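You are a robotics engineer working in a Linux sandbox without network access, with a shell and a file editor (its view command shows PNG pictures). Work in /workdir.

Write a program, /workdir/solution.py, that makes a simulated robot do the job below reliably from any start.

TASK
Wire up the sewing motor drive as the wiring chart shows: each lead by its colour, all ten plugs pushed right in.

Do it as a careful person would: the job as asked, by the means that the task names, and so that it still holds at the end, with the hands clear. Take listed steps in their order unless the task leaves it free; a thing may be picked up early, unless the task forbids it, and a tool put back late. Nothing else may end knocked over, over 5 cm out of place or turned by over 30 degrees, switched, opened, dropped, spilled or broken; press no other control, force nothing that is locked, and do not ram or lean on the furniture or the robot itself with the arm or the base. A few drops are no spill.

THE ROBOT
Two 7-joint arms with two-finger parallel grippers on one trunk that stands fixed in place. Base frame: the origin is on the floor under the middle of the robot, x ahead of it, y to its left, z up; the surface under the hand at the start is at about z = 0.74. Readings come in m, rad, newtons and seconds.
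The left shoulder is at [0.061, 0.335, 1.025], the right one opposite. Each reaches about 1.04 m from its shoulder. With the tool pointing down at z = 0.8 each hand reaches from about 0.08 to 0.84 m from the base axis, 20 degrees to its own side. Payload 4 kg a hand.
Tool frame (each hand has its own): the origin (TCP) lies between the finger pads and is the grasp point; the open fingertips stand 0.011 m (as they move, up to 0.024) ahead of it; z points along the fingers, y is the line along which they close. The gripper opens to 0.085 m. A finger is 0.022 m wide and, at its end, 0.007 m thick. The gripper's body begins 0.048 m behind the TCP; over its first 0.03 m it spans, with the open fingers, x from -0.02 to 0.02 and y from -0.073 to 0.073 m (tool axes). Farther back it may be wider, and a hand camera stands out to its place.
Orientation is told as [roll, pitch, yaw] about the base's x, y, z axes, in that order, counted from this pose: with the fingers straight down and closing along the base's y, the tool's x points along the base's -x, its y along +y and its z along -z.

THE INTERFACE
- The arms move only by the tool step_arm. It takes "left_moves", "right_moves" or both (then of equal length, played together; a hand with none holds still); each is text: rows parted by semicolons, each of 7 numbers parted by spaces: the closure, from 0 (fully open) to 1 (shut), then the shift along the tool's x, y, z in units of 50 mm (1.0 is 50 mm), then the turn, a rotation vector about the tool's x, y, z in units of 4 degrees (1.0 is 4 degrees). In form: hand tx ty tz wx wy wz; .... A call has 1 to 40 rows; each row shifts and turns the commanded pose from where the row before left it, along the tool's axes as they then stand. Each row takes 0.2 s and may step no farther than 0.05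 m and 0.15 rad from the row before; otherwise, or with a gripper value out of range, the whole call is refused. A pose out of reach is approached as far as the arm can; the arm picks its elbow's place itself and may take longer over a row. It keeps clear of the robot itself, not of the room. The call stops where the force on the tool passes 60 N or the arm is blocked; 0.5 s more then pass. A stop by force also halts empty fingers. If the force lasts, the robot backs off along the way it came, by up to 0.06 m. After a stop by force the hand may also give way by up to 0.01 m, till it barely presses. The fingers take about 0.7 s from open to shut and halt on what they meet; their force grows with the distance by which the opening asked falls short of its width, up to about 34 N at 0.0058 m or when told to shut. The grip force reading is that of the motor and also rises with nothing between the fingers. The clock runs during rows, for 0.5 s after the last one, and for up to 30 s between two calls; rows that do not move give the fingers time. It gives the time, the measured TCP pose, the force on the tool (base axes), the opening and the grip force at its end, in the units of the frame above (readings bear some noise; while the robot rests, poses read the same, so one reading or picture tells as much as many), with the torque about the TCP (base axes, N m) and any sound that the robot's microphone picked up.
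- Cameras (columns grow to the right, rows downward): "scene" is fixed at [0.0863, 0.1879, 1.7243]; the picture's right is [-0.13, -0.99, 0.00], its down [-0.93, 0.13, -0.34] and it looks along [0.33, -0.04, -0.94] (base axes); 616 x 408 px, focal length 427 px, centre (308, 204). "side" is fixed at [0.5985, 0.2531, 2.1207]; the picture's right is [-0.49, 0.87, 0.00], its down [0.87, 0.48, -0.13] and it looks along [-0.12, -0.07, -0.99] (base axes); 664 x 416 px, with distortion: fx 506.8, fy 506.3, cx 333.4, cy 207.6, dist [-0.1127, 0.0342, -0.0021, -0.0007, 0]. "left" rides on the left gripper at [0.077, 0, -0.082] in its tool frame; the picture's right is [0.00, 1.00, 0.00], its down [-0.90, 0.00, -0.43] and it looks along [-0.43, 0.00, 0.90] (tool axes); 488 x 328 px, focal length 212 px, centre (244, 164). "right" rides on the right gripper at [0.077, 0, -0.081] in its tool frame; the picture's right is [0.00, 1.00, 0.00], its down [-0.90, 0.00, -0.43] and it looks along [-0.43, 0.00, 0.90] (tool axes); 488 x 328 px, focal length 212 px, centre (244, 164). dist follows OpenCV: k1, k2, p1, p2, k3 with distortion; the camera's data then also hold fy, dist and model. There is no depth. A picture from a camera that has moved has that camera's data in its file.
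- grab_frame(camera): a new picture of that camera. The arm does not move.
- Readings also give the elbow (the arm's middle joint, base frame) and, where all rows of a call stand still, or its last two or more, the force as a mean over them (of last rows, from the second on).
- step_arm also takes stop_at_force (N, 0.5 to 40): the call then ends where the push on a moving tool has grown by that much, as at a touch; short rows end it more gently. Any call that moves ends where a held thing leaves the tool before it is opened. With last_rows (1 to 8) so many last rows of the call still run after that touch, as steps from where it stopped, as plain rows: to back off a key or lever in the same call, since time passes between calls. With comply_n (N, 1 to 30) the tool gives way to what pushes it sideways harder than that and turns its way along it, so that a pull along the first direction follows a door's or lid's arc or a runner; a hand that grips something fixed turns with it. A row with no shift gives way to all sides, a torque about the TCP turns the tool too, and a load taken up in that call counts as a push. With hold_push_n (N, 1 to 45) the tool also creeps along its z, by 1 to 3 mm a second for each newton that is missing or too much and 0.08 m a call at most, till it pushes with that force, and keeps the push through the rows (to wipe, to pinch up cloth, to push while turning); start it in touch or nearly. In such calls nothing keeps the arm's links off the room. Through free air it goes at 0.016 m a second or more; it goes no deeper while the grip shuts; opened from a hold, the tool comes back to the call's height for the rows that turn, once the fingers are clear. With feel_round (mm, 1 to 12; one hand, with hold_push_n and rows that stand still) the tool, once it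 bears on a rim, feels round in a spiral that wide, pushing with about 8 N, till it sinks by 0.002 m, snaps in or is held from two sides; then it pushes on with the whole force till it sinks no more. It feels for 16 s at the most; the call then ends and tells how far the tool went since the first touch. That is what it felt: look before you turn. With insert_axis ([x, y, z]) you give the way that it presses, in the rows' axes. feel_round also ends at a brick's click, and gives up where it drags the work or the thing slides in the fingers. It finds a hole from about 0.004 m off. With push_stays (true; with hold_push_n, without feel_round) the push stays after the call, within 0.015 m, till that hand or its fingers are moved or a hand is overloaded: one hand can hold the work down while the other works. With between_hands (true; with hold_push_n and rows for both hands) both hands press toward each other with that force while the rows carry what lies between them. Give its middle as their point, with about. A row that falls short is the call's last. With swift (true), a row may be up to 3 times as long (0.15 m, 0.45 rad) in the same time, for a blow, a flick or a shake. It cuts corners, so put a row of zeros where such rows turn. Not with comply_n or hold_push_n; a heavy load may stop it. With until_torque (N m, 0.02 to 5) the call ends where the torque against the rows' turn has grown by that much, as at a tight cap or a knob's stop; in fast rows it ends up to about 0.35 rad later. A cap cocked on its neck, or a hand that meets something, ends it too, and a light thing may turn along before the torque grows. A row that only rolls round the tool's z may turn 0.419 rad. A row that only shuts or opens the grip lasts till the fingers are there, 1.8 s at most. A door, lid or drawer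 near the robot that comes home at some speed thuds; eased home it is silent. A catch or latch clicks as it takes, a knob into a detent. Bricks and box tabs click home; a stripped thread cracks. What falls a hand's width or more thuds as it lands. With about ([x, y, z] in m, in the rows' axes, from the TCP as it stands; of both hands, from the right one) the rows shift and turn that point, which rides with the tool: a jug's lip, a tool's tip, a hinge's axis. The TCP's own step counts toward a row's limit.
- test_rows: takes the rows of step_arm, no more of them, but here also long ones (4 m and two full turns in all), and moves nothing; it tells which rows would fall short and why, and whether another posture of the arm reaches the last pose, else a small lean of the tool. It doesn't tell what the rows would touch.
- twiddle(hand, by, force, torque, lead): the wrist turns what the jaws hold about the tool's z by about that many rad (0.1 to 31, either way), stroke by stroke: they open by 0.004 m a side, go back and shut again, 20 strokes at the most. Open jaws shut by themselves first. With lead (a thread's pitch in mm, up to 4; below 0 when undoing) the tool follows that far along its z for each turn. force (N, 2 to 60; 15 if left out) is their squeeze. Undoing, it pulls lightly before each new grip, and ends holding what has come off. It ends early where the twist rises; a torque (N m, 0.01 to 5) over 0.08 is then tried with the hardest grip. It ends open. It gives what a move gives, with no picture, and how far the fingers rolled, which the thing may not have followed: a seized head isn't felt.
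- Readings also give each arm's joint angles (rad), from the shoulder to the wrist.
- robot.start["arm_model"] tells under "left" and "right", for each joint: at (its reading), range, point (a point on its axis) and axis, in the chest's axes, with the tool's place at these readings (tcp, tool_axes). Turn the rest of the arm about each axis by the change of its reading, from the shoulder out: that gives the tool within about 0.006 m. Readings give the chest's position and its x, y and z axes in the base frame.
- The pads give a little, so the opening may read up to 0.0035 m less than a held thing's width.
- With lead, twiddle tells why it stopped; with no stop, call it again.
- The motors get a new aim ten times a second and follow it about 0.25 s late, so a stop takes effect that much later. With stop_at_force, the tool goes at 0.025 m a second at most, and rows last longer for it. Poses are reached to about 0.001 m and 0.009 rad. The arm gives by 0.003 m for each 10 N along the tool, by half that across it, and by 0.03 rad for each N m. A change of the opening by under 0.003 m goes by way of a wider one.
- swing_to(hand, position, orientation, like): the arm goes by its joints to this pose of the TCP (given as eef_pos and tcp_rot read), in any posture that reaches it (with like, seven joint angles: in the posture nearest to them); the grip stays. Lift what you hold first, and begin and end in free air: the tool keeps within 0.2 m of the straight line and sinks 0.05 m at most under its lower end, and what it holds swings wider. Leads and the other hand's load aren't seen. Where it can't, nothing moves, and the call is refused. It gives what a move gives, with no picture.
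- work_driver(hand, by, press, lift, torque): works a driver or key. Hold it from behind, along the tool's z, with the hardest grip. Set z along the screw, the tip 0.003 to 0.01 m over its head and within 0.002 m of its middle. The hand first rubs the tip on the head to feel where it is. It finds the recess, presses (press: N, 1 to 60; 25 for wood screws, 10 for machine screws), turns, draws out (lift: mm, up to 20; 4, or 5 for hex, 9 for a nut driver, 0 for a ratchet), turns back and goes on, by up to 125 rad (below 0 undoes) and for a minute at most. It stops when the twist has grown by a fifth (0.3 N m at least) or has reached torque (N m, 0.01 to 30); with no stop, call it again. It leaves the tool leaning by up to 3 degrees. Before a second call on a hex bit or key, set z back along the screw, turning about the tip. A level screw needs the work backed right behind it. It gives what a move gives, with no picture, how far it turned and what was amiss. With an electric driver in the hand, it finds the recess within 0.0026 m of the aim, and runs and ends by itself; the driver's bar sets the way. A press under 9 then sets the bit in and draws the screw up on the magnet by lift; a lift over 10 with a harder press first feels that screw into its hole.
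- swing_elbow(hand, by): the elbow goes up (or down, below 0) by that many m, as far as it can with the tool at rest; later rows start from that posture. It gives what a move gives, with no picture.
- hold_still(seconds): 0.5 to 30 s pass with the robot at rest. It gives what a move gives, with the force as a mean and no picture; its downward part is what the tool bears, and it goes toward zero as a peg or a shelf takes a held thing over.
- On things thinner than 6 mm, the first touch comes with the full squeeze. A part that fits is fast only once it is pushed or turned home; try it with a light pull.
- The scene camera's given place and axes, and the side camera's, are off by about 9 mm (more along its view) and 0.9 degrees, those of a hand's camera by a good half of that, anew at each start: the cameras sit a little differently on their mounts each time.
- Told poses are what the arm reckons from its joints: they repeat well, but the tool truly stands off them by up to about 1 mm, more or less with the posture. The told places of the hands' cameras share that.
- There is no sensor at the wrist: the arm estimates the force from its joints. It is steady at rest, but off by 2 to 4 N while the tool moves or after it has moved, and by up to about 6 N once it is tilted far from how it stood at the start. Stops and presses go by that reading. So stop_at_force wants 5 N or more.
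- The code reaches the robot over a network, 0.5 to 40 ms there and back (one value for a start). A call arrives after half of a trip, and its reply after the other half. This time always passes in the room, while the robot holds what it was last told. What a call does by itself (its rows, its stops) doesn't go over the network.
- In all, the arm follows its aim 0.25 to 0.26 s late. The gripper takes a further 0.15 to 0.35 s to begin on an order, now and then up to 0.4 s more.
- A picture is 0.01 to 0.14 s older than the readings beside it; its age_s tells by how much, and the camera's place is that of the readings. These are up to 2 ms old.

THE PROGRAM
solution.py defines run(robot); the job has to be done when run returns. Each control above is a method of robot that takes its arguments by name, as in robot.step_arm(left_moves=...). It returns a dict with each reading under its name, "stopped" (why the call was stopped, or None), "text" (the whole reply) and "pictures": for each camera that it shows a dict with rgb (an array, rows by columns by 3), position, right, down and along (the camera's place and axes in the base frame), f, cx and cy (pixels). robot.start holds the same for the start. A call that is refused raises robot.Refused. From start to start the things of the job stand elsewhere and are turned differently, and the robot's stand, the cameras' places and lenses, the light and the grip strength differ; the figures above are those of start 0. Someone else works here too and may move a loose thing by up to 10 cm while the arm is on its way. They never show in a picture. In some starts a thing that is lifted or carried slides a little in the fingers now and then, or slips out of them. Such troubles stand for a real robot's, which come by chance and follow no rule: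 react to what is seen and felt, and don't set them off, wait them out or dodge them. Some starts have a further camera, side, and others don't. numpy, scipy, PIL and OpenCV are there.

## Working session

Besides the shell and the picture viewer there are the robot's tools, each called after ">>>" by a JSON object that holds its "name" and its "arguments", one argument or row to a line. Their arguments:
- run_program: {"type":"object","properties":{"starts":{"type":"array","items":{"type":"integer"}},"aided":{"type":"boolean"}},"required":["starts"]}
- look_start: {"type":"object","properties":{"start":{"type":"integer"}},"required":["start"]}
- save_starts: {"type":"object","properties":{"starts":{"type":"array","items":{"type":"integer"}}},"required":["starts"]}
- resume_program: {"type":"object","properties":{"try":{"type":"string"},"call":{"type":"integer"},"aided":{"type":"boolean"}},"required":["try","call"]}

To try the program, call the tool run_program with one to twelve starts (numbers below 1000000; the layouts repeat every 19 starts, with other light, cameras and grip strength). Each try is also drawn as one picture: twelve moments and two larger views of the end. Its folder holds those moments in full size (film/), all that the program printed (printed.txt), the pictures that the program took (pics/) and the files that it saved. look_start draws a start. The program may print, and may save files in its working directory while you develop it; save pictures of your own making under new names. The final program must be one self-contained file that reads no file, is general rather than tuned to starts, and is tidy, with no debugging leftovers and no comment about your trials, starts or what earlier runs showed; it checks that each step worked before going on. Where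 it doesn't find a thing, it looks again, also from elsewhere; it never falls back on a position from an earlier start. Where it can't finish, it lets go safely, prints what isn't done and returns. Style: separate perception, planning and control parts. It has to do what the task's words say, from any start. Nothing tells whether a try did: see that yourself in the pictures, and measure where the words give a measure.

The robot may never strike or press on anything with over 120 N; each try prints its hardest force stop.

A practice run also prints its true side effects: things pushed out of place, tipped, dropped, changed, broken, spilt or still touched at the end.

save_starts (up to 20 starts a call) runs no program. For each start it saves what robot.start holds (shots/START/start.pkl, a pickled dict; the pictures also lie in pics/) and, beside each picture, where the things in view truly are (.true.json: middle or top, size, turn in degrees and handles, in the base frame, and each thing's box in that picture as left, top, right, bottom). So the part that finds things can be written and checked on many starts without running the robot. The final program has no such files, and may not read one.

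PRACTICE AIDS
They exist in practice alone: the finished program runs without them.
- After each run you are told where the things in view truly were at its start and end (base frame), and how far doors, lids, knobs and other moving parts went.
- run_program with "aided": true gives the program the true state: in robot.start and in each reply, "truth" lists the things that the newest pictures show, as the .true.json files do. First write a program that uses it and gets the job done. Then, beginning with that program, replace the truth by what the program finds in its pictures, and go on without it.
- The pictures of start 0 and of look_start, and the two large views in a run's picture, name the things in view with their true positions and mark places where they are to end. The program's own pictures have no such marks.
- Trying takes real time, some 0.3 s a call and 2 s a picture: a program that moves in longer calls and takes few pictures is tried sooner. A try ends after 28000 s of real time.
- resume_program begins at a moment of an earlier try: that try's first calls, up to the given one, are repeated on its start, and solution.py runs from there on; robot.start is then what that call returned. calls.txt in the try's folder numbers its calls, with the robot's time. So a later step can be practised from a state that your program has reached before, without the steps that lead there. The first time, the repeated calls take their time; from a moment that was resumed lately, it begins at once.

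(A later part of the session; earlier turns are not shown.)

```bash
cd /workdir && ls && ls runs | tail -20 && wc -l src/* dev/* && cat build.sh mkres.py
```

```text
__pycache__
build.sh
cal.pkl
cal2.pkl
dev
ed.py
lib.py
mkres.py
mont.py
old
pics
runs
sh.py
shots
solution.py
src
start0
t1.py
t10.py
t2.py
t3.py
t4.py
t5.py
t6.py
t7.py
t8.py
t9.py
tr.py
view
009_start10
009_start5
010_start0
010_start1
010_start2
010_start3
010_start4
010_start6
010_start7
010_start9
011_start3
012_start9
013_start9
014_start11
014_start13
014_start3
014_start4
014_start6
014_start9
015_start4
   73 src/a_head.py
   55 src/b_view.py
   76 src/c_board.py
   50 src/d_fingers.py
   82 src/e_sockets.py
   44 src/f_chart.py
  139 src/g_leads.py
   64 src/k_arm.py
  228 src/l_plan.py
   76 src/m_arm.py
  289 src/n_job.py
   31 dev/log.py
   19 dev/resume.py
   20 dev/survey.py
   41 dev/trace.py
   17 dev/x.py
 1304 total
#!/bin/bash
# build.sh [dev files...]: src + dev overlays -> solution.py
cd /workdir
cat src/*.py "$@" > solution.py
python3 -m py_compile solution.py && wc -l solution.py
# mkres.py RUN CALL ROUNDS [press]: solution.py that carries on from that call with the run's own survey
from lib import *
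import re,os
run,call,rounds=sys.argv[1],int(sys.argv[2]),int(sys.argv[3])
c=pickle.load(open(f'runs/{run}/cal.pkl','rb'))
st=int(run.split('start')[1].split('_')[0])
s=pickle.load(open(f'shots/{st%19}/start.pkl','rb'))
filled=set();cur=None
for l in open(f'runs/{run}/trace.txt'):
    if int(re.match(r'\[(\d+)',l)[1])>call: break
    q=re.search(r'overview \w+ \((\d+)',l)
    if q: cur=int(q[1])
    if re.search(r'(pushed|felt|again) .*True',l): filled.add(cur)
J=lambda v: np.asarray(v).tolist()
open('dev/resume.py','w').write(f'''
ROUNDS={rounds}
_START={ {k:s[k] for k in ('arm_model','chest axes','chest position')} !r}
def _job(robot):
    global _J
    robot.start={{**_START,**robot.start}}
    _J=j=Job(robot)
    def survey():
        j.arm.mount=np.array({J(c['mount'])}); j.white=np.array({J(c['white'])},np.float32)
        j.face=Edge(np.array({J(c['face']['point'])}),{float(c['face']['yaw'])},{float(c['face']['left'])},{float(c['face']['right'])})
        j.sockets=[Socket(n,np.array(p),k,f) for n,p,k,f in {[(x['number'],J(x['place']),int(x['colour']),x['number'] in filled) for x in c['sockets']]}]
    j.survey=survey
    try:
        if {len(sys.argv)>4}: j.work()
        else: survey(); j.wire_loose_plugs()
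    finally:
        _pickle.dump(dict(mount=_J.arm.mount,face=_J.face and _J.face.__dict__,white=_J.white,sockets=[s.__dict__ for s in _J.sockets]),open('cal.pkl','wb'))
        open('trace.txt','w').write('\\n'.join(_TR)+'\\n')
run=logged(_job)
''')
print(sorted(filled)); os.system('./build.sh dev/log.py dev/trace.py dev/resume.py')
```

```bash
cd /workdir && cat src/a_head.py src/k_arm.py src/l_plan.py src/m_arm.py
```

```text
"""Wire up the sewing motor drive: ten plugs, each into the socket that the chart shows."""
from collections import Counter
from dataclasses import dataclass, replace
from itertools import islice, product

import cv2
import numpy as np
from scipy import ndimage
from scipy.optimize import least_squares
from scipy.spatial.transform import Rotation

# The workplace and its parts (m).
TABLE_Z = 0.74
COLOURS = ("black", "blue", "yellow", "red", "green")
HUES = np.array([227.0, 54.0, 359.0, 132.0])
LEAST_TINTS = (0.25, 0.42, 0.42, 0.16)
BODY_RADIUS = 0.0065
BODY_LENGTH = 0.024
BOOT_LENGTH = 0.012
PIN_LENGTHS = (0.0095, 0.0095, 0.0095, 0.0095, 0.014)
CABLE_RADIUS = 0.002
LYING_Z = TABLE_Z + BODY_RADIUS
BOARD_LIP = 0.008
TABLE_DEPTH = 0.275

# The hand (m, tool frame).
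OPEN_WIDTH = 0.0852
FINGERTIP = 0.024
FINGER_HALF = 0.011
FINGER_THICKNESS = 0.007
CAMERA_IN_TOOL = np.array([0.077, 0.0, -0.0813])
CAMERA_AXES = np.array([[0.0, 1.0, 0.0], [-0.9026, 0.0, -0.4305], [-0.4305, 0.0, 0.9026]]).T
FINGERS_DOWN = np.diag([-1.0, 1.0, -1.0])
UP = np.array([0.0, 0.0, 1.0])

# A plug is held a little behind its middle, with the fingers tilted so that the hand keeps off the fronts.
GRIP_BEHIND = 0.004
TILT = 0.14


class Trouble(Exception):
    """A step that did not work and that cannot be mended."""


# ------------------------------------------------------------------ geometry

def turn(vector):
    return Rotation.from_rotvec(vector).as_matrix()


def turn_vector(matrix):
    return Rotation.from_matrix(matrix).as_rotvec()


def heading(yaw):
    return np.array([np.cos(yaw), np.sin(yaw), 0.0])


def yaw_of(vector):
    return np.arctan2(vector[..., 1], vector[..., 0])


def wrap(angle):
    return (angle + np.pi) % (2 * np.pi) - np.pi


def attitude(yaw, tilt=0.0, lean=0.0):
    """Tool axes with the camera trailing the heading yaw; the fingers tilt ahead and lean to the left."""
    return turn([0, 0, yaw]) @ turn([lean, 0, 0]) @ turn([0, -tilt, 0]) @ FINGERS_DOWN


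def at_height(point, z):
    return np.array([point[0], point[1], z])


# ------------------------------------------------------------------ planning: the arm's postures

class Chain:
    """Kinematics of one arm."""

    def __init__(self, start, side):
        model = start["arm_model"][side]
        chest, origin = np.array(start["chest axes"]).T, np.array(start["chest position"])
        self.at = np.array(model["at"])
        self.limits = np.array(model["range"])
        self.points = np.array(model["point"]) @ chest.T + origin
        self.axes = np.array(model["axis"]) @ chest.T
        self.tcp = chest @ np.array(model["tcp"]) + origin
        self.tool = chest @ np.array(model["tool_axes"]).T
        self.shoulder = self.points[1]
        self.wrist_in_tool = self.tool.T @ (self.points[5] - self.tcp)

    def reach(self, place, axes):
        """From the shoulder to the wrist."""
        return place + axes @ self.wrist_in_tool - self.shoulder

    def reaches(self, place, axes):
        """Whether the tool gets there from the working posture, with some stretch and some roll to spare."""
        reach = self.reach(place, axes)
        return 0.22 < np.linalg.norm(reach) < 0.69 and abs(wrap(yaw_of(-axes[:, 0]) - yaw_of(reach))) < 2.45

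    def forward(self, angles):
        whole, shift = np.eye(3), np.zeros(3)
        points, axes = [], []
        for point, axis, step in zip(self.points, self.axes, turn(self.axes * (angles - self.at)[:, None])):
            points.append(whole @ point + shift)
            axes.append(whole @ axis)
            shift = shift + whole @ (point - step @ point)
            whole = whole @ step
        return whole @ self.tcp + shift, whole @ self.tool, np.array(points), np.array(axes)

    def posture(self, place, axes):
        """Joint angles with the elbow up and a little to the right, and the wrist bent back, or None.

        In this posture the hand turns far both ways, and the left elbow stays off the wall.
        """
        reach = self.reach(place, axes)
        left = np.cross(UP, reach) / np.linalg.norm(reach[:2])
        offset = -np.interp(np.linalg.norm(reach), [0.55, 0.73], [0.13, 0.03])
        angles = np.array([yaw_of(reach) * self.axes[0, 2], 0.6, 0, 1.8, 0, 0.7, 0])
        for _ in range(80):
            tcp, tool, points, joints = self.forward(angles)
            error = np.r_[place - tcp, 0.3 * turn_vector(axes @ tool.T),
                          offset - left @ (points[3] - self.shoulder)]
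            if np.abs(error).max() < 3e-4:
                break
            swivel = np.cross(joints, points[3] - points) @ left * (np.arange(7) < 3)
            slopes = np.vstack([np.cross(joints, tcp - points).T, 0.3 * joints.T, swivel])
            change = np.linalg.solve(slopes.T @ slopes + 1e-4 * np.eye(7), slopes.T @ error)
            angles += change * min(1.0, 0.4 / np.abs(change).max())
        else:
            return None
        if wrap(angles[1]) < 0:
            angles = angles * [1, -1, 1, 1, 1, 1, 1] + np.pi * np.array([1, 0, 1, 0, 0, 0, 0])
        if wrap(angles[5]) > 0:
            angles = angles * [1, 1, 1, 1, 1, -1, 1] + np.pi * np.array([0, 0, 0, 0, 1, 0, 1])
        return wrap(angles)


# ------------------------------------------------------------------ planning: grips

@dataclass
class Socket:
    number: int
    place: np.ndarray
    colour: int
    filled: bool = False


@dataclass
class Grip:
    """How the fingers take a lying plug or cable. gap: from the table to the shut fingers' lowest corner."""
    point: np.ndarray
    radius: float
    opening: float
    yaw: float
    tilt: float = 0.0
    lean: float = 0.0
    gap: float = 0.0
    cost: float = 0.0

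    @property
    def axes(self):
        return attitude(self.yaw, self.tilt, self.lean)

    @property
    def hold(self):
        """Where the gripped point lies in the tool frame."""
        x, up = FINGER_HALF * np.clip(3 * (self.tilt - np.clip(self.tilt, -TILT, TILT)), -0.7, 0.7), self.axes[2]
        corner = np.array([FINGER_HALF, self.radius + FINGER_THICKNESS])
        lowest = FINGERTIP * up[2] - corner @ np.abs(up[:2]) - x * up[0]
        return np.array([x, 0.0, (lowest - self.gap + self.radius) / up[2]])

    @property
    def place(self):
        return at_height(self.point, TABLE_Z + self.radius) - self.axes @ self.hold


def hand_outline(opening):
    """Points on the outside of the hand and of its camera (tool frame)."""
    back, half = np.arange(0.0, 0.16, 0.008), opening / 2
    wide = np.interp(back, [0.0, 0.02, 0.047, 0.09, 0.11, 0.16], [0.007 + half, 0.01 + half, 0.031 + half, 0.066, 0.066, 0.045])
    deep = np.interp(back, [0.03, 0.04, 0.09, 0.1], [FINGER_HALF, 0.018, 0.02, 0.04])
    quarter = np.vstack([np.c_[np.full_like(back, FINGER_HALF), wide, FINGERTIP - back],
                         np.c_[deep, np.minimum(wide, 0.03), FINGERTIP - back]])
    camera = CAMERA_IN_TOOL + np.array(list(product((-0.025, 0.025), repeat=3)))
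    return np.vstack([camera] + [quarter * [x, y, 1] for x, y in product((-1, 1), repeat=2)])


class Planner:
    """Chooses grips and resting places on a map of the table."""

    def __init__(self, table, sockets, chain, failed):
        self.table, self.face, self.sockets, self.chain, self.failed = table, table.face, sockets, chain, failed
        self.to_bulky = ndimage.distance_transform_edt(~table.bulky).astype(np.float32) * table.CELL
        self.finished = [colour for colour in range(len(COLOURS)) if not self.free_sockets(colour)]
        right, left = self.face.right, self.face.left
        # Each block: its span along the board, how far it stands out from the fronts, and its height.
        blocks = [(right, left, BOARD_LIP, 0.018), (right, left, 0.0, 0.09), (-9, 9, -0.05, 0.14), (left + 0.13, 9, 9, 9)]
        seated = [self.face.along_of(socket.place) for socket in sockets if socket.filled]
        self.blocks = np.array(blocks + [(along - 0.007, along + 0.007, 0.05, 0.048) for along in seated]).T

    def free_sockets(self, colour):
        return [socket for socket in self.sockets if socket.colour == colour and not socket.filled]

    def clearance(self, place, axes, opening):
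        """The least room between the hand and what is not a loose lead."""
        points = place + hand_outline(opening) @ axes.T
        along, out, height = (part[:, None] for part in
                              (self.face.along_of(points), self.face.out_of(points), points[:, 2] - TABLE_Z))
        first, last, stands_out, top = self.blocks
        to_blocks = np.max([first - along, along - last, out - stands_out, height - top], 0)
        to_bulky = np.maximum(lookup(self.to_bulky, self.table.cells(points)[:, None], 1.0), height - 0.08)
        return min(to_blocks.min(), to_bulky.min())

    def possible(self, grip, room=0.004):
        place, axes = grip.place, grip.axes
        return (self.chain.reaches(place, axes) and abs(wrap(grip.yaw - self.face.yaw)) < 3.05
                and self.clearance(place, axes, grip.opening) > room)

    def crowding(self, colour, grips):
        """For each grip, how much other leads are in the fingers' way; from 1 on it is likely to fail.

        Fingers that stay above the cables on the table mind only plugs, and what lies on top.
        All keep away from finished leads, which would be pulled out if they got caught.
        """
        others = np.delete(self.table.leads, colour, 0).max(0)
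        finished = self.table.leads[self.finished].max(0, initial=0)
        plugs = blur(others, 4.0) - 0.05
        costs = np.zeros(len(grips))
        for kind in {(grip.radius, grip.opening, grip.gap) for grip in grips}:
            alike = [index for index, grip in enumerate(grips) if (grip.radius, grip.opening, grip.gap) == kind]
            poses = np.array([grips[index].point for index in alike]), [grips[index].yaw for index in alike]
            radius, outer = kind[0], kind[1] / 2 + FINGER_THICKNESS
            low = 3 if kind[2] > CABLE_RADIUS else 25
            for layer, across, weight in ((others, (radius - 0.002, outer), low),
                                          (self.table.leads[colour], (radius + 0.005, outer), low),
                                          (plugs, (radius, outer + 0.002), 25), (others, (0.0, radius / 2), 15)):
                way = patch((-FINGER_HALF - 0.002, FINGER_HALF + 0.002), across)
                costs[alike] += weight * ramp(self.table.under(layer, way, *poses), 0.5, 0.8).mean(1)
            around = patch((-0.02 - 2.5 * radius, 0.02 + 2.5 * radius), (0.0, outer + 0.002))
            costs[alike] += 40 * ramp(self.table.under(finished, around, *poses), 0.5, 0.8).mean(1)
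        return costs

    def failures(self, grip):
        """How often a grip has failed at that spot; one of another kind counts for less."""
        return sum(1.0 if grip.gap == other.gap else 0.3 for other in self.failed
                   if np.linalg.norm((grip.point - other.point)[:2]) < 0.015)

    def ranked(self, colour, grips):
        """The grips that are possible, the best first and one for each spot."""
        for grip, crowding in zip(grips, self.crowding(colour, grips)):
            grip.cost += crowding + self.failures(grip)
        spots = set()
        for grip in sorted(grips, key=lambda each: each.cost):
            if tuple(grip.point) not in spots and self.possible(grip):
                spots.add(tuple(grip.point))
                yield grip

    def wiring_grip(self, plug):
        """A grip that is good for pushing the plug in, or None: a deep one, or one that stays above the cables."""
        kinds = [(GRIP_BEHIND, TILT, lean, 0.0) for lean in (0.0, 0.07, -0.07, 0.13, -0.13)]
        kinds.append((GRIP_BEHIND + 0.002, TILT / 2, 0.0, 0.0035))
        grips = [Grip(plug.centre - behind * heading(plug.yaw), BODY_RADIUS, opening, plug.yaw, tilt, lean, gap,
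                      cost=abs(lean) + 80 * gap + 0.1 * (opening < 0.025))
                 for opening in (0.025, 0.021) for behind, tilt, lean, gap in kinds]
        return next(self.ranked(plug.colour, grips), None)

    def shifting_grips(self, plug):
        """Grips on the plug or its cable that are good for moving the plug elsewhere, the best first."""
        grips = [Grip(plug.centre + shift * heading(plug.yaw), BODY_RADIUS, opening, plug.yaw + back, 0.0, lean, gap,
                      cost=abs(lean) + 10 * abs(shift) + 0.1 * back + 100 * max(gap, 0) + 0.1 * (opening < 0.024))
                 for shift, opening, back in product((0.0, 0.008, -0.008), (0.024, 0.021), (0.0, np.pi))
                 for lean, gap in [(0.0, 0.004)] + [(lean, -0.0005) for lean in np.radians([0, 8, -8, 14, -14, 20, -20])]]
        points, yaws = self.table.cable(plug, 0.3)
        for index in range(2, len(points), 2):
            grips += [Grip(points[index], CABLE_RADIUS, 0.015, yaws[index] + back + askew, tilt, lean, -0.0005,
                           cost=0.5 + 0.03 * index + 2 * abs(lean) + abs(askew) + abs(tilt))
                      for back, askew, tilt, lean in
                      product((0.0, np.pi), (0.0, 0.3, -0.3), (0.0, 0.45, -0.45), (0.0, 0.14, -0.14))]
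        return self.ranked(plug.colour, grips)

    def shift(self, plug):
        """A grip for moving the plug and the same grip at its new place, or None."""
        moves = ((grip, self.resting_grip(plug, grip)) for grip in islice(self.shifting_grips(plug), 12))
        return next((move for move in moves if move[1]), None)

    def roll(self, plug):
        """The shut fingertips on top of a plug that lies close to the board, or None."""
        along, out = self.face.along_of(plug.centre), self.face.out_of(plug.centre)
        touches = [Grip(self.face.at(along + aside, out + nearer), 0.0, 0.0, self.face.yaw, tilt, gap=0.0115)
                   for tilt, aside, nearer in product((0.1, 0.25), (0.0, 0.007, -0.007), np.arange(-0.006, 0.007, 0.002))]
        touch = next((touch for touch in touches if out < 0.05 and self.possible(touch, 0.0015)), None)
        return touch and replace(touch, cost=1.2 + self.failures(touch))

    def strain(self, plug, centres):
        """How near the seated cables come to being taut if the plug is carried to each of these places.

        That is its own cable, and that of any finished lead which lies close enough to get caught.
        """
        strain = np.zeros(len(centres))
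        for colour in range(len(COLOURS)):
            ends = [socket.place - (BODY_LENGTH + BOOT_LENGTH) * self.face.inward
                    for socket in self.sockets if socket.filled and socket.colour == colour]
            length = sum(np.linalg.norm(centres - end, axis=1) for end in ends)
            near = self.table.under(self.table.leads[colour], patch((-0.06, 0.04), (0.0, 0.02)), plug.centre, plug.yaw)
            if colour == plug.colour or (len(ends) == 2 and near.max() > 0.7):
                strain += np.maximum(length - 0.28, 0)
        return strain

    def resting_grip(self, plug, grip):
        """The grip as it will be when the plug is laid down, or None.

        A good place is near, free and well in view, and leaves the stiff cable neither bent nor pushed.
        """
        span = np.arange(-0.15, 0.151, 0.01)
        by_cable = np.linalg.norm(plug.centre - grip.point)
        ahead, aside, twists = (part.ravel() for part in np.meshgrid(
            span, span, np.radians(np.arange(-90, 91, 22.5) if by_cable < 0.06 else [0.0])))
        shifts = np.c_[ahead, aside, 0 * ahead]
        follows = np.interp(by_cable, [0.06, 0.16], [1.0, 0.6])
        centres = grip.point + follows * shifts + Rotation.from_euler("z", twists[:, None]).apply(plug.centre - grip.point)
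        yaws, anchor = plug.yaw + twists, self.table.cable(plug, 0.15)[0][-1]
        taken = np.maximum(np.delete(self.table.leads, plug.colour, 0).max(0), ~self.table.seen | self.table.bulky)
        around = patch((-0.03, 0.025), (0.002, 0.028), 0.005)
        stretch = np.linalg.norm(centres - anchor, axis=1) - np.linalg.norm(plug.centre - anchor)
        costs = (12 * self.table.under(blur(taken, 3.0), around, centres, yaws, 1.0).mean(1)
                 + 4 * np.linalg.norm(shifts, axis=1) + 5 * np.maximum(-stretch, 0) + 0.15 * np.abs(twists)
                 + 0.5 * np.abs(wrap(yaws - yaw_of(centres - anchor))) + 40 * self.strain(plug, centres)
                 + 40 * np.maximum(np.abs(self.face.out_of(centres) - 0.145) - 0.06, 0))
        for index in np.argsort(costs)[:1500]:
            resting = replace(grip, point=grip.point + shifts[index], yaw=grip.yaw + twists[index], gap=0.003)
            later = Grip(centres[index], BODY_RADIUS, 0.025, yaws[index], TILT)
            if np.linalg.norm(centres[index] - plug.centre) > 0.02 and self.possible(resting) and self.possible(later, 0.02):
                return resting
        return None

    def loose_plugs(self, colour):
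        """The plugs of that colour that lie on the table, the likeliest first."""
        plugs = [plug for plug in self.table.plugs(colour) if self.face.out_of(plug.centre) > BOARD_LIP + 0.004]
        return sorted(plugs, key=lambda plug: 0.1 * self.failures(Grip(plug.centre, 0.0, 0.0, plug.yaw)) - plug.score)

    def effort(self, plug):
        """How hard it will be to get hold of the plug."""
        grip, other = self.wiring_grip(plug), next(self.shifting_grips(plug), None)
        return min(grip.cost if grip else 9, 1 + other.cost if other else 9, 3) + 3 * (1 - plug.score)

    def next_plug(self, spent):
        """The plug to deal with next and its socket, or None. spent: each lead's rounds without a success.

        A lead that is half done comes first, then the one nearest to the board, since the finished
        leads come to lie over that part of the table; a stubborn one has to wait. The plug that is
        easier to take goes into the left one of the lead's sockets.
        """
        leads = []
        for colour in range(len(COLOURS)):
            free = self.free_sockets(colour)
            plugs = self.loose_plugs(colour)[:len(free)] if free else []
            if plugs:
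                out = min([self.face.out_of(plug.centre) for plug in plugs] + [0.01] * (spent[colour] > 0))
                leads.append((len(free) + out + 1.1 * (spent[colour] // 5), plugs, free[0]))
        if not leads:
            return None
        _, plugs, socket = min(leads, key=lambda lead: lead[0])
        return min(plugs, key=self.effort), socket


# ------------------------------------------------------------------ control: one arm

class Arm:
    """One arm with its hand and camera. place and axes are the measured pose of the tool."""

    def __init__(self, robot, side):
        self.robot, self.side = robot, side
        self.chain = Chain(robot.start, side)
        self.opening = OPEN_WIDTH
        self.mount = np.zeros(6)
        self.snapped = False
        self.note(robot.start)

    def note(self, reply):
        """Take in the readings. False if the arm was stopped or fell short."""
        self.text = reply.get("text") or ""
        self.place = np.array(reply[f"{self.side}_eef_pos"])
        self.axes = Rotation.from_euler("xyz", reply[f"{self.side}_tcp_rot"]).as_matrix() @ FINGERS_DOWN
        self.width = reply[f"{self.side}_gripper_width"]
        self.angles = reply[f"{self.side}_joint angles"]
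        self.snapped |= "snap" in self.text
        return reply.get("stopped") is None and "out of reach" not in self.text

    def rows(self, poses, step):
        """Rows that lead in straight lines through the poses. The hand turns by way of the heading ahead."""
        way = [(self.place, self.axes)]
        for place, axes in poses:
            first, last = yaw_of(-way[-1][1][:, 0]), yaw_of(-axes[:, 0])
            if abs(last - first) > 2.8:
                way.append(((way[-1][0] + place) / 2, attitude((first + last) / 2)))
            way.append((place, axes))
        rows = []
        for (start, start_axes), (place, axes) in zip(way, way[1:]):
            twist = turn_vector(start_axes.T @ axes)
            count = int(max(1, np.ceil(np.linalg.norm(place - start) / step), np.ceil(np.linalg.norm(twist) / 0.148)))
            for index in range(count):
                shift = (start_axes @ turn(twist * index / count)).T @ (place - start) / count
                rows.append(np.r_[shift / 0.05, np.degrees(twist / count) / 4])
        return rows

    def play(self, rows, **options):
        closure = 1 - self.opening / OPEN_WIDTH
        text = "; ".join(" ".join(f"{value:.5f}" for value in (closure, *row)) for row in rows)
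        return self.note(self.robot.step_arm(**{f"{self.side}_moves": text}, **options))

    def move(self, *poses, opening=None, step=0.045, **options):
        """Go through the poses. False if the arm was stopped or fell short."""
        if opening is not None:
            self.opening = opening
        rows = self.rows(poses, step)
        return all(self.play(rows[first:first + 40], **options) for first in range(0, len(rows), 40))

    def shift(self, by, **options):
        return self.move((self.place + by, self.axes), **options)

    def grip(self, opening):
        self.opening = opening
        self.play([np.zeros(6)] * 2)

    def swing(self, place, axes):
        """Go to a pose by the joints, into the working posture."""
        return self.note(self.robot.swing_to(
            hand=self.side, position=place.tolist(),
            orientation=Rotation.from_matrix(axes @ FINGERS_DOWN).as_euler("xyz").tolist(),
            like=self.chain.posture(place, axes).tolist()))

    def look(self):
        picture = self.robot.grab_frame(camera=self.side)["pictures"][self.side]
        return View(picture, self.place, self.axes, self.mount)

    def look_from(self, place, axes):
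        """A picture with the hand open; it is true to the measured pose, even if the arm fell short."""
        self.move((place, axes), opening=OPEN_WIDTH)
        return self.look()
```

```bash
cd /workdir && cat src/n_job.py dev/trace.py dev/log.py
```

```text
# ------------------------------------------------------------------ control: the survey

def find_edge(arm):
    """The board's front edge and the colour of the table."""
    for place in ((0.48, 0.1, 1.02), (0.43, -0.03, 1.05), (0.54, 0.2, 1.05), (0.37, 0.2, 1.08)):
        arm.swing(np.array(place), attitude(0.0))
        view = arm.look()
        white = table_colour(view)
        edge = find_board(view, white)
        if edge:
            return edge, white
    raise Trouble("the board was not found")


def find_colours(arm, edge):
    """The sockets' colours, from the left, as the chart behind the board shows them."""
    for aside, out, z, tilt in ((0.03, 0.0, 0.99, 0.87), (0.08, -0.02, 0.98, 0.95), (-0.02, 0.0, 1.01, 0.8),
                                (0.12, 0.03, 0.97, 1.0), (0.05, 0.05, 1.03, 0.85)):
        colours = read_chart(arm.look_from(edge.at(edge.middle + aside, out, z), attitude(edge.yaw, tilt)))
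        if colours:
            return colours
    raise Trouble("the chart could not be read")


def measure_sockets(arm, edge, count):
    """The plane of the fronts and the sockets' places. This also tells the arm where its camera sits."""
    face, views = replace(edge, point=edge.at(0.0, -0.003)), []
    for aside, out, z in ((0.0, 0.03, 0.85), (0.03, 0.035, 0.84), (-0.02, 0.04, 0.86)):
        stops = np.linspace(edge.right + 0.09, edge.left - 0.07, 6) + aside
        if views and abs(edge.along_of(arm.place) - stops[-1]) < 0.2:
            stops = stops[::-1]
        views += [arm.look_from(edge.at(along, out, z), attitude(edge.yaw, 0.43)) for along in stops]
        pads, mount = find_pads(views)
        for view in views:
            view.mount = mount
        sightings = find_sockets(views, face, count)
        if sightings:
            mount, fitted_face, places, misfit = adjust(sightings, face, pads, mount)
            trace("survey", None, misfit, len(sightings))
            if misfit < 1.5:
                arm.mount = mount
                return fitted_face, places
    raise Trouble("the sockets were not found")


# ------------------------------------------------------------------ control: the job

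class Job:
    """The left hand surveys the bench and then wires it, plug by plug."""

    def __init__(self, robot):
        self.arm, self.idle_arm = Arm(robot, "left"), Arm(robot, "right")
        self.face = self.white = None
        self.sockets, self.failed = [], []
        self.round, self.spent = 0, Counter()

    def survey(self):
        arm = self.arm
        self.idle_arm.move((np.array([0.3, -0.52, 1.05]), attitude(0.0)))
        edge, self.white = find_edge(arm)
        colours = find_colours(arm, edge)
        self.face, places = measure_sockets(arm, edge, len(colours))
        self.sockets = [Socket(index + 1, place + 0.0007 * UP, colour)
                        for index, (place, colour) in enumerate(zip(places, colours))]
        arm.move((self.face.at(self.face.along_of(arm.place), 0.1, 0.93), attitude(self.face.yaw)))

    def go_aloft(self, along, out=0.125):
        """Bring the open hand high over the table, in the working posture."""
        arm, face, axes = self.arm, self.face, attitude(self.face.yaw)
        if not arm.move((face.at(along, out, 0.985), axes), opening=OPEN_WIDTH) or arm.angles[5] > 0:
            trace("posture", None, arm.angles)
            arm.move((at_height(arm.place, 1.03), arm.axes))
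            arm.swing(face.at(face.middle, 0.12, 1.05), axes)
            arm.move((face.at(along, out, 0.985), axes))

    def overview(self):
        """A map of the table; the viewpoints differ a little from round to round."""
        face, table = self.face, Map(self.face, self.white)
        middle = face.middle + 0.025 * np.sin(2 * self.round)
        for along in sorted((middle + 0.17, middle - 0.12), key=lambda each: abs(each - face.along_of(self.arm.place))):
            self.go_aloft(along, 0.125 + 0.008 * np.cos(2 * self.round))
            table.add(self.arm.look())
        return table

    def planner(self, table):
        return Planner(table, self.sockets, self.arm.chain, self.failed)

    def look_closely(self, table, plug):
        """The plug as a near picture shows it, or None if it is not there. The hand is turned as it will grip."""
        face, planner = self.face, self.planner(table)
        grip = planner.wiring_grip(plug) or next(planner.shifting_grips(plug), None)
        point, yaw = (grip.point, grip.yaw) if grip else (plug.centre, face.yaw)
        spot = (plug.centre + point) / 2 + (0.03 + 0.015 * np.sin(2 * self.round)) * heading(yaw)
        place = face.at(min(face.along_of(spot), face.left + 0.05), max(face.out_of(spot), 0.06), 0.88)
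        while not self.arm.chain.reaches(place, attitude(yaw)) and face.out_of(place) < 0.2:
            place = place - 0.01 * face.inward
        table.add(self.arm.look_from(place, attitude(yaw)))
        return next((each for each in table.plugs(plug.colour) if np.linalg.norm(each.centre - plug.centre) < 0.025), None)

    def descend(self, grip):
        """Bring the fingers down around the lead. False if they don't get far enough to hold it."""
        arm, place, axes = self.arm, grip.place, grip.axes
        above = place - 0.025 * axes[:, 2]
        if not (arm.move((at_height(above, arm.place[2]), axes), (above + 0.02 * UP, axes), opening=grip.opening)
                and arm.move((above, axes), step=0.01)):
            return False
        arm.move((place, axes), step=0.004, stop_at_force=12)
        return grip.hold[2] + np.linalg.norm(arm.place - place) < FINGERTIP + 0.0005

    def take(self, grip, slack):
        """Close the fingers on the lead. If they don't hold it as planned, they let go and come up again."""
        arm = self.arm
        if self.descend(grip):
            arm.grip(0.0)
            if 0.5 * grip.radius < arm.width < 2 * grip.radius + slack:
                return True
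        trace("missed", None, f"{arm.width * 1000:.1f} mm wide, {np.linalg.norm(arm.place - grip.place) * 1000:.1f} mm off.")
        self.failed.append(grip)
        self.let_go(grip.opening)
        return False

    def let_go(self, opening):
        arm = self.arm
        arm.grip(opening)
        above = arm.place - 0.03 * arm.axes[:, 2]
        arm.move((above, arm.axes), (at_height(above, max(above[2], 0.88)), arm.axes), step=0.025)

    def lay_down(self, grip):
        arm, place, axes = self.arm, grip.place, grip.axes
        arm.move((at_height(place, arm.place[2]), axes), (place + 0.015 * UP, axes), step=0.025)
        arm.move((place, axes), step=0.004, stop_at_force=10)
        trace("down", None, arm.width, (arm.place - place).round(4))
        self.let_go(grip.opening)

    def shift_plug(self, grip, resting):
        """Lay the plug where the fingers can take it well."""
        if self.take(grip, 0.0055):
            above = self.arm.place - 0.02 * self.arm.axes[:, 2]
            self.arm.move((above, grip.axes), (above + 0.03 * UP, grip.axes), step=0.015)
            self.lay_down(resting)

    def roll_out(self, touch):
        """Press the shut fingertips lightly on the plug and roll it away from the board."""
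        arm, place, axes = self.arm, touch.place, touch.axes
        self.failed.append(touch)
        if arm.move((at_height(place, arm.place[2]), axes), (place + 0.012 * UP, axes), opening=0.0, step=0.02):
            arm.move((place - 0.004 * UP, axes), step=0.002, stop_at_force=6)
            trace("touched", None, (arm.place - place).round(4))
            start = arm.place - 0.002 * UP
            arm.move((start, axes), (start - 0.04 * self.face.inward - 0.02 * touch.tilt * UP, axes), step=0.003)
        self.let_go(0.0)

    def socket_axes(self, socket, tilt):
        """The hand's attitude at a socket: it leans toward the shoulder as far as the reach asks for."""
        for lean in np.radians(np.arange(0, 31, 3)):
            axes = attitude(self.face.yaw, tilt, -lean)
            if self.arm.chain.reaches(socket.place + axes @ [0.01, 0.0, -FINGERTIP], axes):
                break
        return axes

    def push(self, way):
        self.arm.shift(way * self.face.inward, step=0.002, stop_at_force=17)

    def push_in(self, socket, plug, tip):
        """Push the held plug in till it snaps. If it misses, feel for the hole; if it jams, rock it up and down."""
        arm, inward, start = self.arm, self.face.inward, (self.arm.place, self.arm.axes)
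        depth = lambda: -self.face.out_of(arm.place + arm.axes @ tip) - PIN_LENGTHS[plug.colour]
        arm.snapped = False
        self.push(0.05)
        trace("pushed", plug, depth(), arm.snapped)
        if not arm.snapped:
            arm.move(start, step=0.004)
            arm.play([np.zeros(6)] * 3, hold_push_n=20, feel_round=6, insert_axis=(inward @ arm.axes).tolist())
            trace("felt", plug, depth(), arm.snapped)
        for pitch in (0.1, 0.1, 0.1, 0.1, -0.5):
            if not arm.snapped:
                swivel = turn(-pitch * self.face.along)
                arm.move((socket.place + swivel @ (arm.place - socket.place), swivel @ arm.axes))
                self.push(0.03)
                trace("again", plug, depth(), arm.snapped)
        return arm.snapped

    def hoist(self, socket):
        """Lift the whole lead clear of the others, and let its far end down to the right of the socket.

        It then lies on top, so that its second plug can't hook a finished lead on the way to its socket.
        """
        arm, face, axes = self.arm, self.face, attitude(self.face.yaw, TILT)
        along, high = face.along_of(socket.place), TABLE_Z + 0.43
        top = face.at(np.clip(face.along_of(arm.place), face.right + 0.1, face.left), 0.12, high)
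        ok = arm.move((top, axes), step=0.025)
        trace("hoisted", None, arm.look())
        ok = ok and arm.move((face.at(along - 0.22, 0.12, high), axes), step=0.02)
        trace("hoisted", None, arm.look())
        ok = ok and arm.move((face.at(along - 0.22, 0.12, high - 0.06), axes), step=0.01)
        trace("hoisted", None, arm.look())
        return ok and arm.move((face.at(along, 0.11, 0.86), axes), step=0.015)

    def wire(self, plug, grip, socket):
        """Take the plug and push it into the socket. If that fails, put it back."""
        arm, face = self.arm, self.face
        if not self.take(grip, 0.0015):
            return
        tip = plug.centre + (BODY_LENGTH / 2 + PIN_LENGTHS[plug.colour]) * heading(plug.yaw)
        tip, axes = (tip - arm.place) @ arm.axes * [1, 0, 1], self.socket_axes(socket, grip.tilt)

        def before(out, up=0.0):
            return socket.place - out * face.inward + up * UP - axes @ tip, axes

        above = arm.place - 0.02 * arm.axes[:, 2]
        lifted = at_height(above, 0.845)
        turning = face.at(face.along_of(lifted), max(face.out_of(lifted), 0.09), 0.845)
        first = not any(each.filled for each in self.sockets if each.colour == plug.colour)
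        arrived = (arm.move((above, grip.axes), step=0.01)
                   and arm.move((lifted, grip.axes), (turning, grip.axes), step=0.03)
                   and (not first or self.hoist(socket))
                   and arm.move(before(0.06, 0.045), before(0.015, 0.03), before(0.008), step=0.03)
                   and arm.move(before(0.004), step=0.004))
        trace("before", plug, tip, grip, arm.look())
        if arm.width < BODY_RADIUS:
            print("The plug slipped out of the fingers.")
            self.let_go(0.025)
        elif arrived and self.push_in(socket, plug, tip):
            socket.filled, self.spent[plug.colour] = True, 0
            self.let_go(0.025)
        else:
            self.failed.append(grip)
            arm.shift(-0.03 * face.inward, step=0.01)
            arm.move((at_height(arm.place, 0.845), arm.axes), (turning, grip.axes), step=0.025)
            self.lay_down(replace(grip, gap=0.003))

    def attend(self, table, seen, socket):
        """Look at the plug from near by, then wire it, or bring it to where that can be done."""
        plug = self.look_closely(table, seen)
        planner = self.planner(table)
        grip = plug and planner.wiring_grip(plug)
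        trace("close", plug, grip, table)
        if grip and grip.cost < 0.6 + 0.4 * self.spent[plug.colour]:
            self.wire(plug, grip, socket)
            return
        move, touch = (planner.shift(plug), planner.roll(plug)) if plug else (None, None)
        if touch and (not move or touch.cost < move[0].cost):
            trace("drag", plug, touch)
            self.roll_out(touch)
        elif move:
            trace("shift", plug, *move)
            self.shift_plug(*move)
        else:
            trace("lost", None)
            self.failed.append(Grip(seen.centre, BODY_RADIUS, 0.025, seen.yaw))

    def wire_loose_plugs(self):
        while self.round < ROUNDS and not all(socket.filled for socket in self.sockets):
            self.round += 1
            table = self.overview()
            pair = self.planner(table).next_plug(self.spent)
            trace("overview", pair and pair[0], pair, table)
            if pair:
                self.spent[pair[0].colour] += 1
                self.attend(table, *pair)

    def press_home(self, socket):
        """Feel for the plug in its socket and push it once more: work on the other leads may have loosened it."""
        arm, axes = self.arm, self.socket_axes(socket, TILT)
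        place = socket.place - (BODY_LENGTH / 2 + GRIP_BEHIND + 0.001) * self.face.inward - axes @ [0.0, 0.0, 0.019]
        above = place - 0.035 * axes[:, 2] - 0.005 * self.face.inward
        arm.move((at_height(above, 0.86), axes), (above, axes), opening=0.025)
        arm.move((place, axes), step=0.005, stop_at_force=10)
        arm.grip(0.0)
        start = arm.place
        socket.filled = arm.width > BODY_RADIUS
        if socket.filled:
            self.push(0.03)
        trace("pressed", None, socket.number, arm.width, ((start - place) * 1000).round(1), ((arm.place - start) * 1000).round(1), "snap" in arm.text)
        self.let_go(0.025)

    def work(self):
        self.survey()
        while True:
            self.wire_loose_plugs()
            self.go_aloft(self.face.middle)
            seated = [socket for socket in self.sockets if socket.filled]
            for socket in seated:
                self.press_home(socket)
            if all(socket.filled for socket in seated):
                break
        self.overview()

ROUNDS=36
_TR=[]
def _true_plug(colour,near):
    T=[t for t in _R.truth if t['name']==COLOURS[colour]+' plug'] if _R.truth else []
    return min(T,key=lambda t:np.linalg.norm(t['centre']-near)) if T else None
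def _mm(v): return np.round(np.asarray(v)*1000,1)
def _g(g): return g and 'r%.1f o%.0f yaw%.0f t%.0f l%.0f gap%.1f cost%.2f out%.3f al%.3f'%(g.radius*1e3,g.opening*1e3,np.degrees(wrap(g.yaw)),np.degrees(g.tilt),np.degrees(g.lean),g.gap*1e3,g.cost,_J.face.out_of(g.point),_J.face.along_of(g.point))
def _note(*a):
    _TR.append('[%d %.1f] '%(_R.n,_R.t)+' '.join(str(x) for x in a))
def trace(what,plug,*a):
    arm=_J.arm; c=COLOURS[plug.colour] if plug else ''
    if what=='overview': _note(what,c,a[0] and (a[0][1].number,plug.centre[:2].round(3),round(np.degrees(plug.yaw)),round(float(plug.score),2)))
    elif what=='close':
        if not plug: return
        t=_true_plug(plug.colour,plug.centre)
        e=t and plug.centre-t['centre']
        _note(' ',what,'score %.2f'%plug.score,t and _mm([e@heading(plug.yaw),e@heading(plug.yaw+np.pi/2),e[2]]),_g(a[0]))
    elif what=='shift': _note(' ',what,_g(a[0]),'->',_g(a[1]))
    elif what in('gripped','before'):
        t=_true_plug(plug.colour,arm.place)
        _note(' ',what,'w%.1f'%(arm.width*1e3),'gap%.1f'%(a[1].gap*1e3),'tip',_mm(a[0]),t and ('true',_mm((t['centre']-arm.place)@arm.axes),t['tilt']))
    elif what=='hoisted':
        f=_J.face; h=min((t for t in _R.truth if 'plug' in t['name']),key=lambda t:np.linalg.norm(t['centre']-arm.place))
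        _note(' ',what,[(round(f.along_of(t['centre'])*1e3-f.along_of(arm.place)*1e3),round(f.out_of(t['centre'])*1e3-f.out_of(arm.place)*1e3),round((t['centre'][2]-arm.place[2])*1e3),t['tilt']) for t in _R.truth if t['name']==h['name']])
    elif what=='drag': _note(' ',what,_g(a[0]))
    elif what in('pushed','felt','again'):
        _note(' ',what,'depth-pin',_mm(a[0]),'F',_R.log[-1][3]['left_ft_force'],a[1])
    elif what=='seated':
        t=_true_plug(plug.colour,a[0].place)
        _note(' ',what,t and (_mm(t['centre']-a[0].place),t['tilt']))
    else: _note(' ',what,c,*a)
def _job(robot):
    global _J
    _J=Job(robot)
    try: _J.work()
    finally:
        _pickle.dump(dict(mount=_J.arm.mount,face=_J.face and _J.face.__dict__,white=_J.white,sockets=[s.__dict__ for s in _J.sockets]),open('cal.pkl','wb'))
        open('trace.txt','w').write('\n'.join(_TR)+'\n')
        print('filled',sum(s.filled for s in _J.sockets))
run=logged(_job)


import pickle as _pickle, time as _time, traceback as _tb
class _Log:
    def __init__(self, robot):
        self._r=robot; self.start=robot.start; self.Refused=robot.Refused; self.log=[]; self.n=0; self.truth={}; self.t=0
    def __getattr__(self,name):
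        f=getattr(self._r,name)
        def call(**k):
            r=f(**k); self.n+=1
            self.t=r.get('time_s',self.t)
            e={a:b for a,b in r.items() if a!='pictures'}
            e['pictures']={c:{a:b for a,b in p.items() if a!='rgb'} for c,p in r.get('pictures',{}).items()}
            self.log.append((self.n,name,k,e))
            if 'truth' in r: self.truth=r['truth']
            return r
        return call
    def save(self):
        _pickle.dump(self.log,open('log.pkl','wb'))
_print=print
def print(*a):
    _print("[%d %.1f]"%(_R.n,_R.t),*a); _note(*a)
def logged(job):
    def run(robot):
        global _R
        np.set_printoptions(precision=4,suppress=True,linewidth=200)
        _R=_Log(robot)
        try: job(_R)
        except Exception: _print(_tb.format_exc())
        finally: _R.save()
    return run
```

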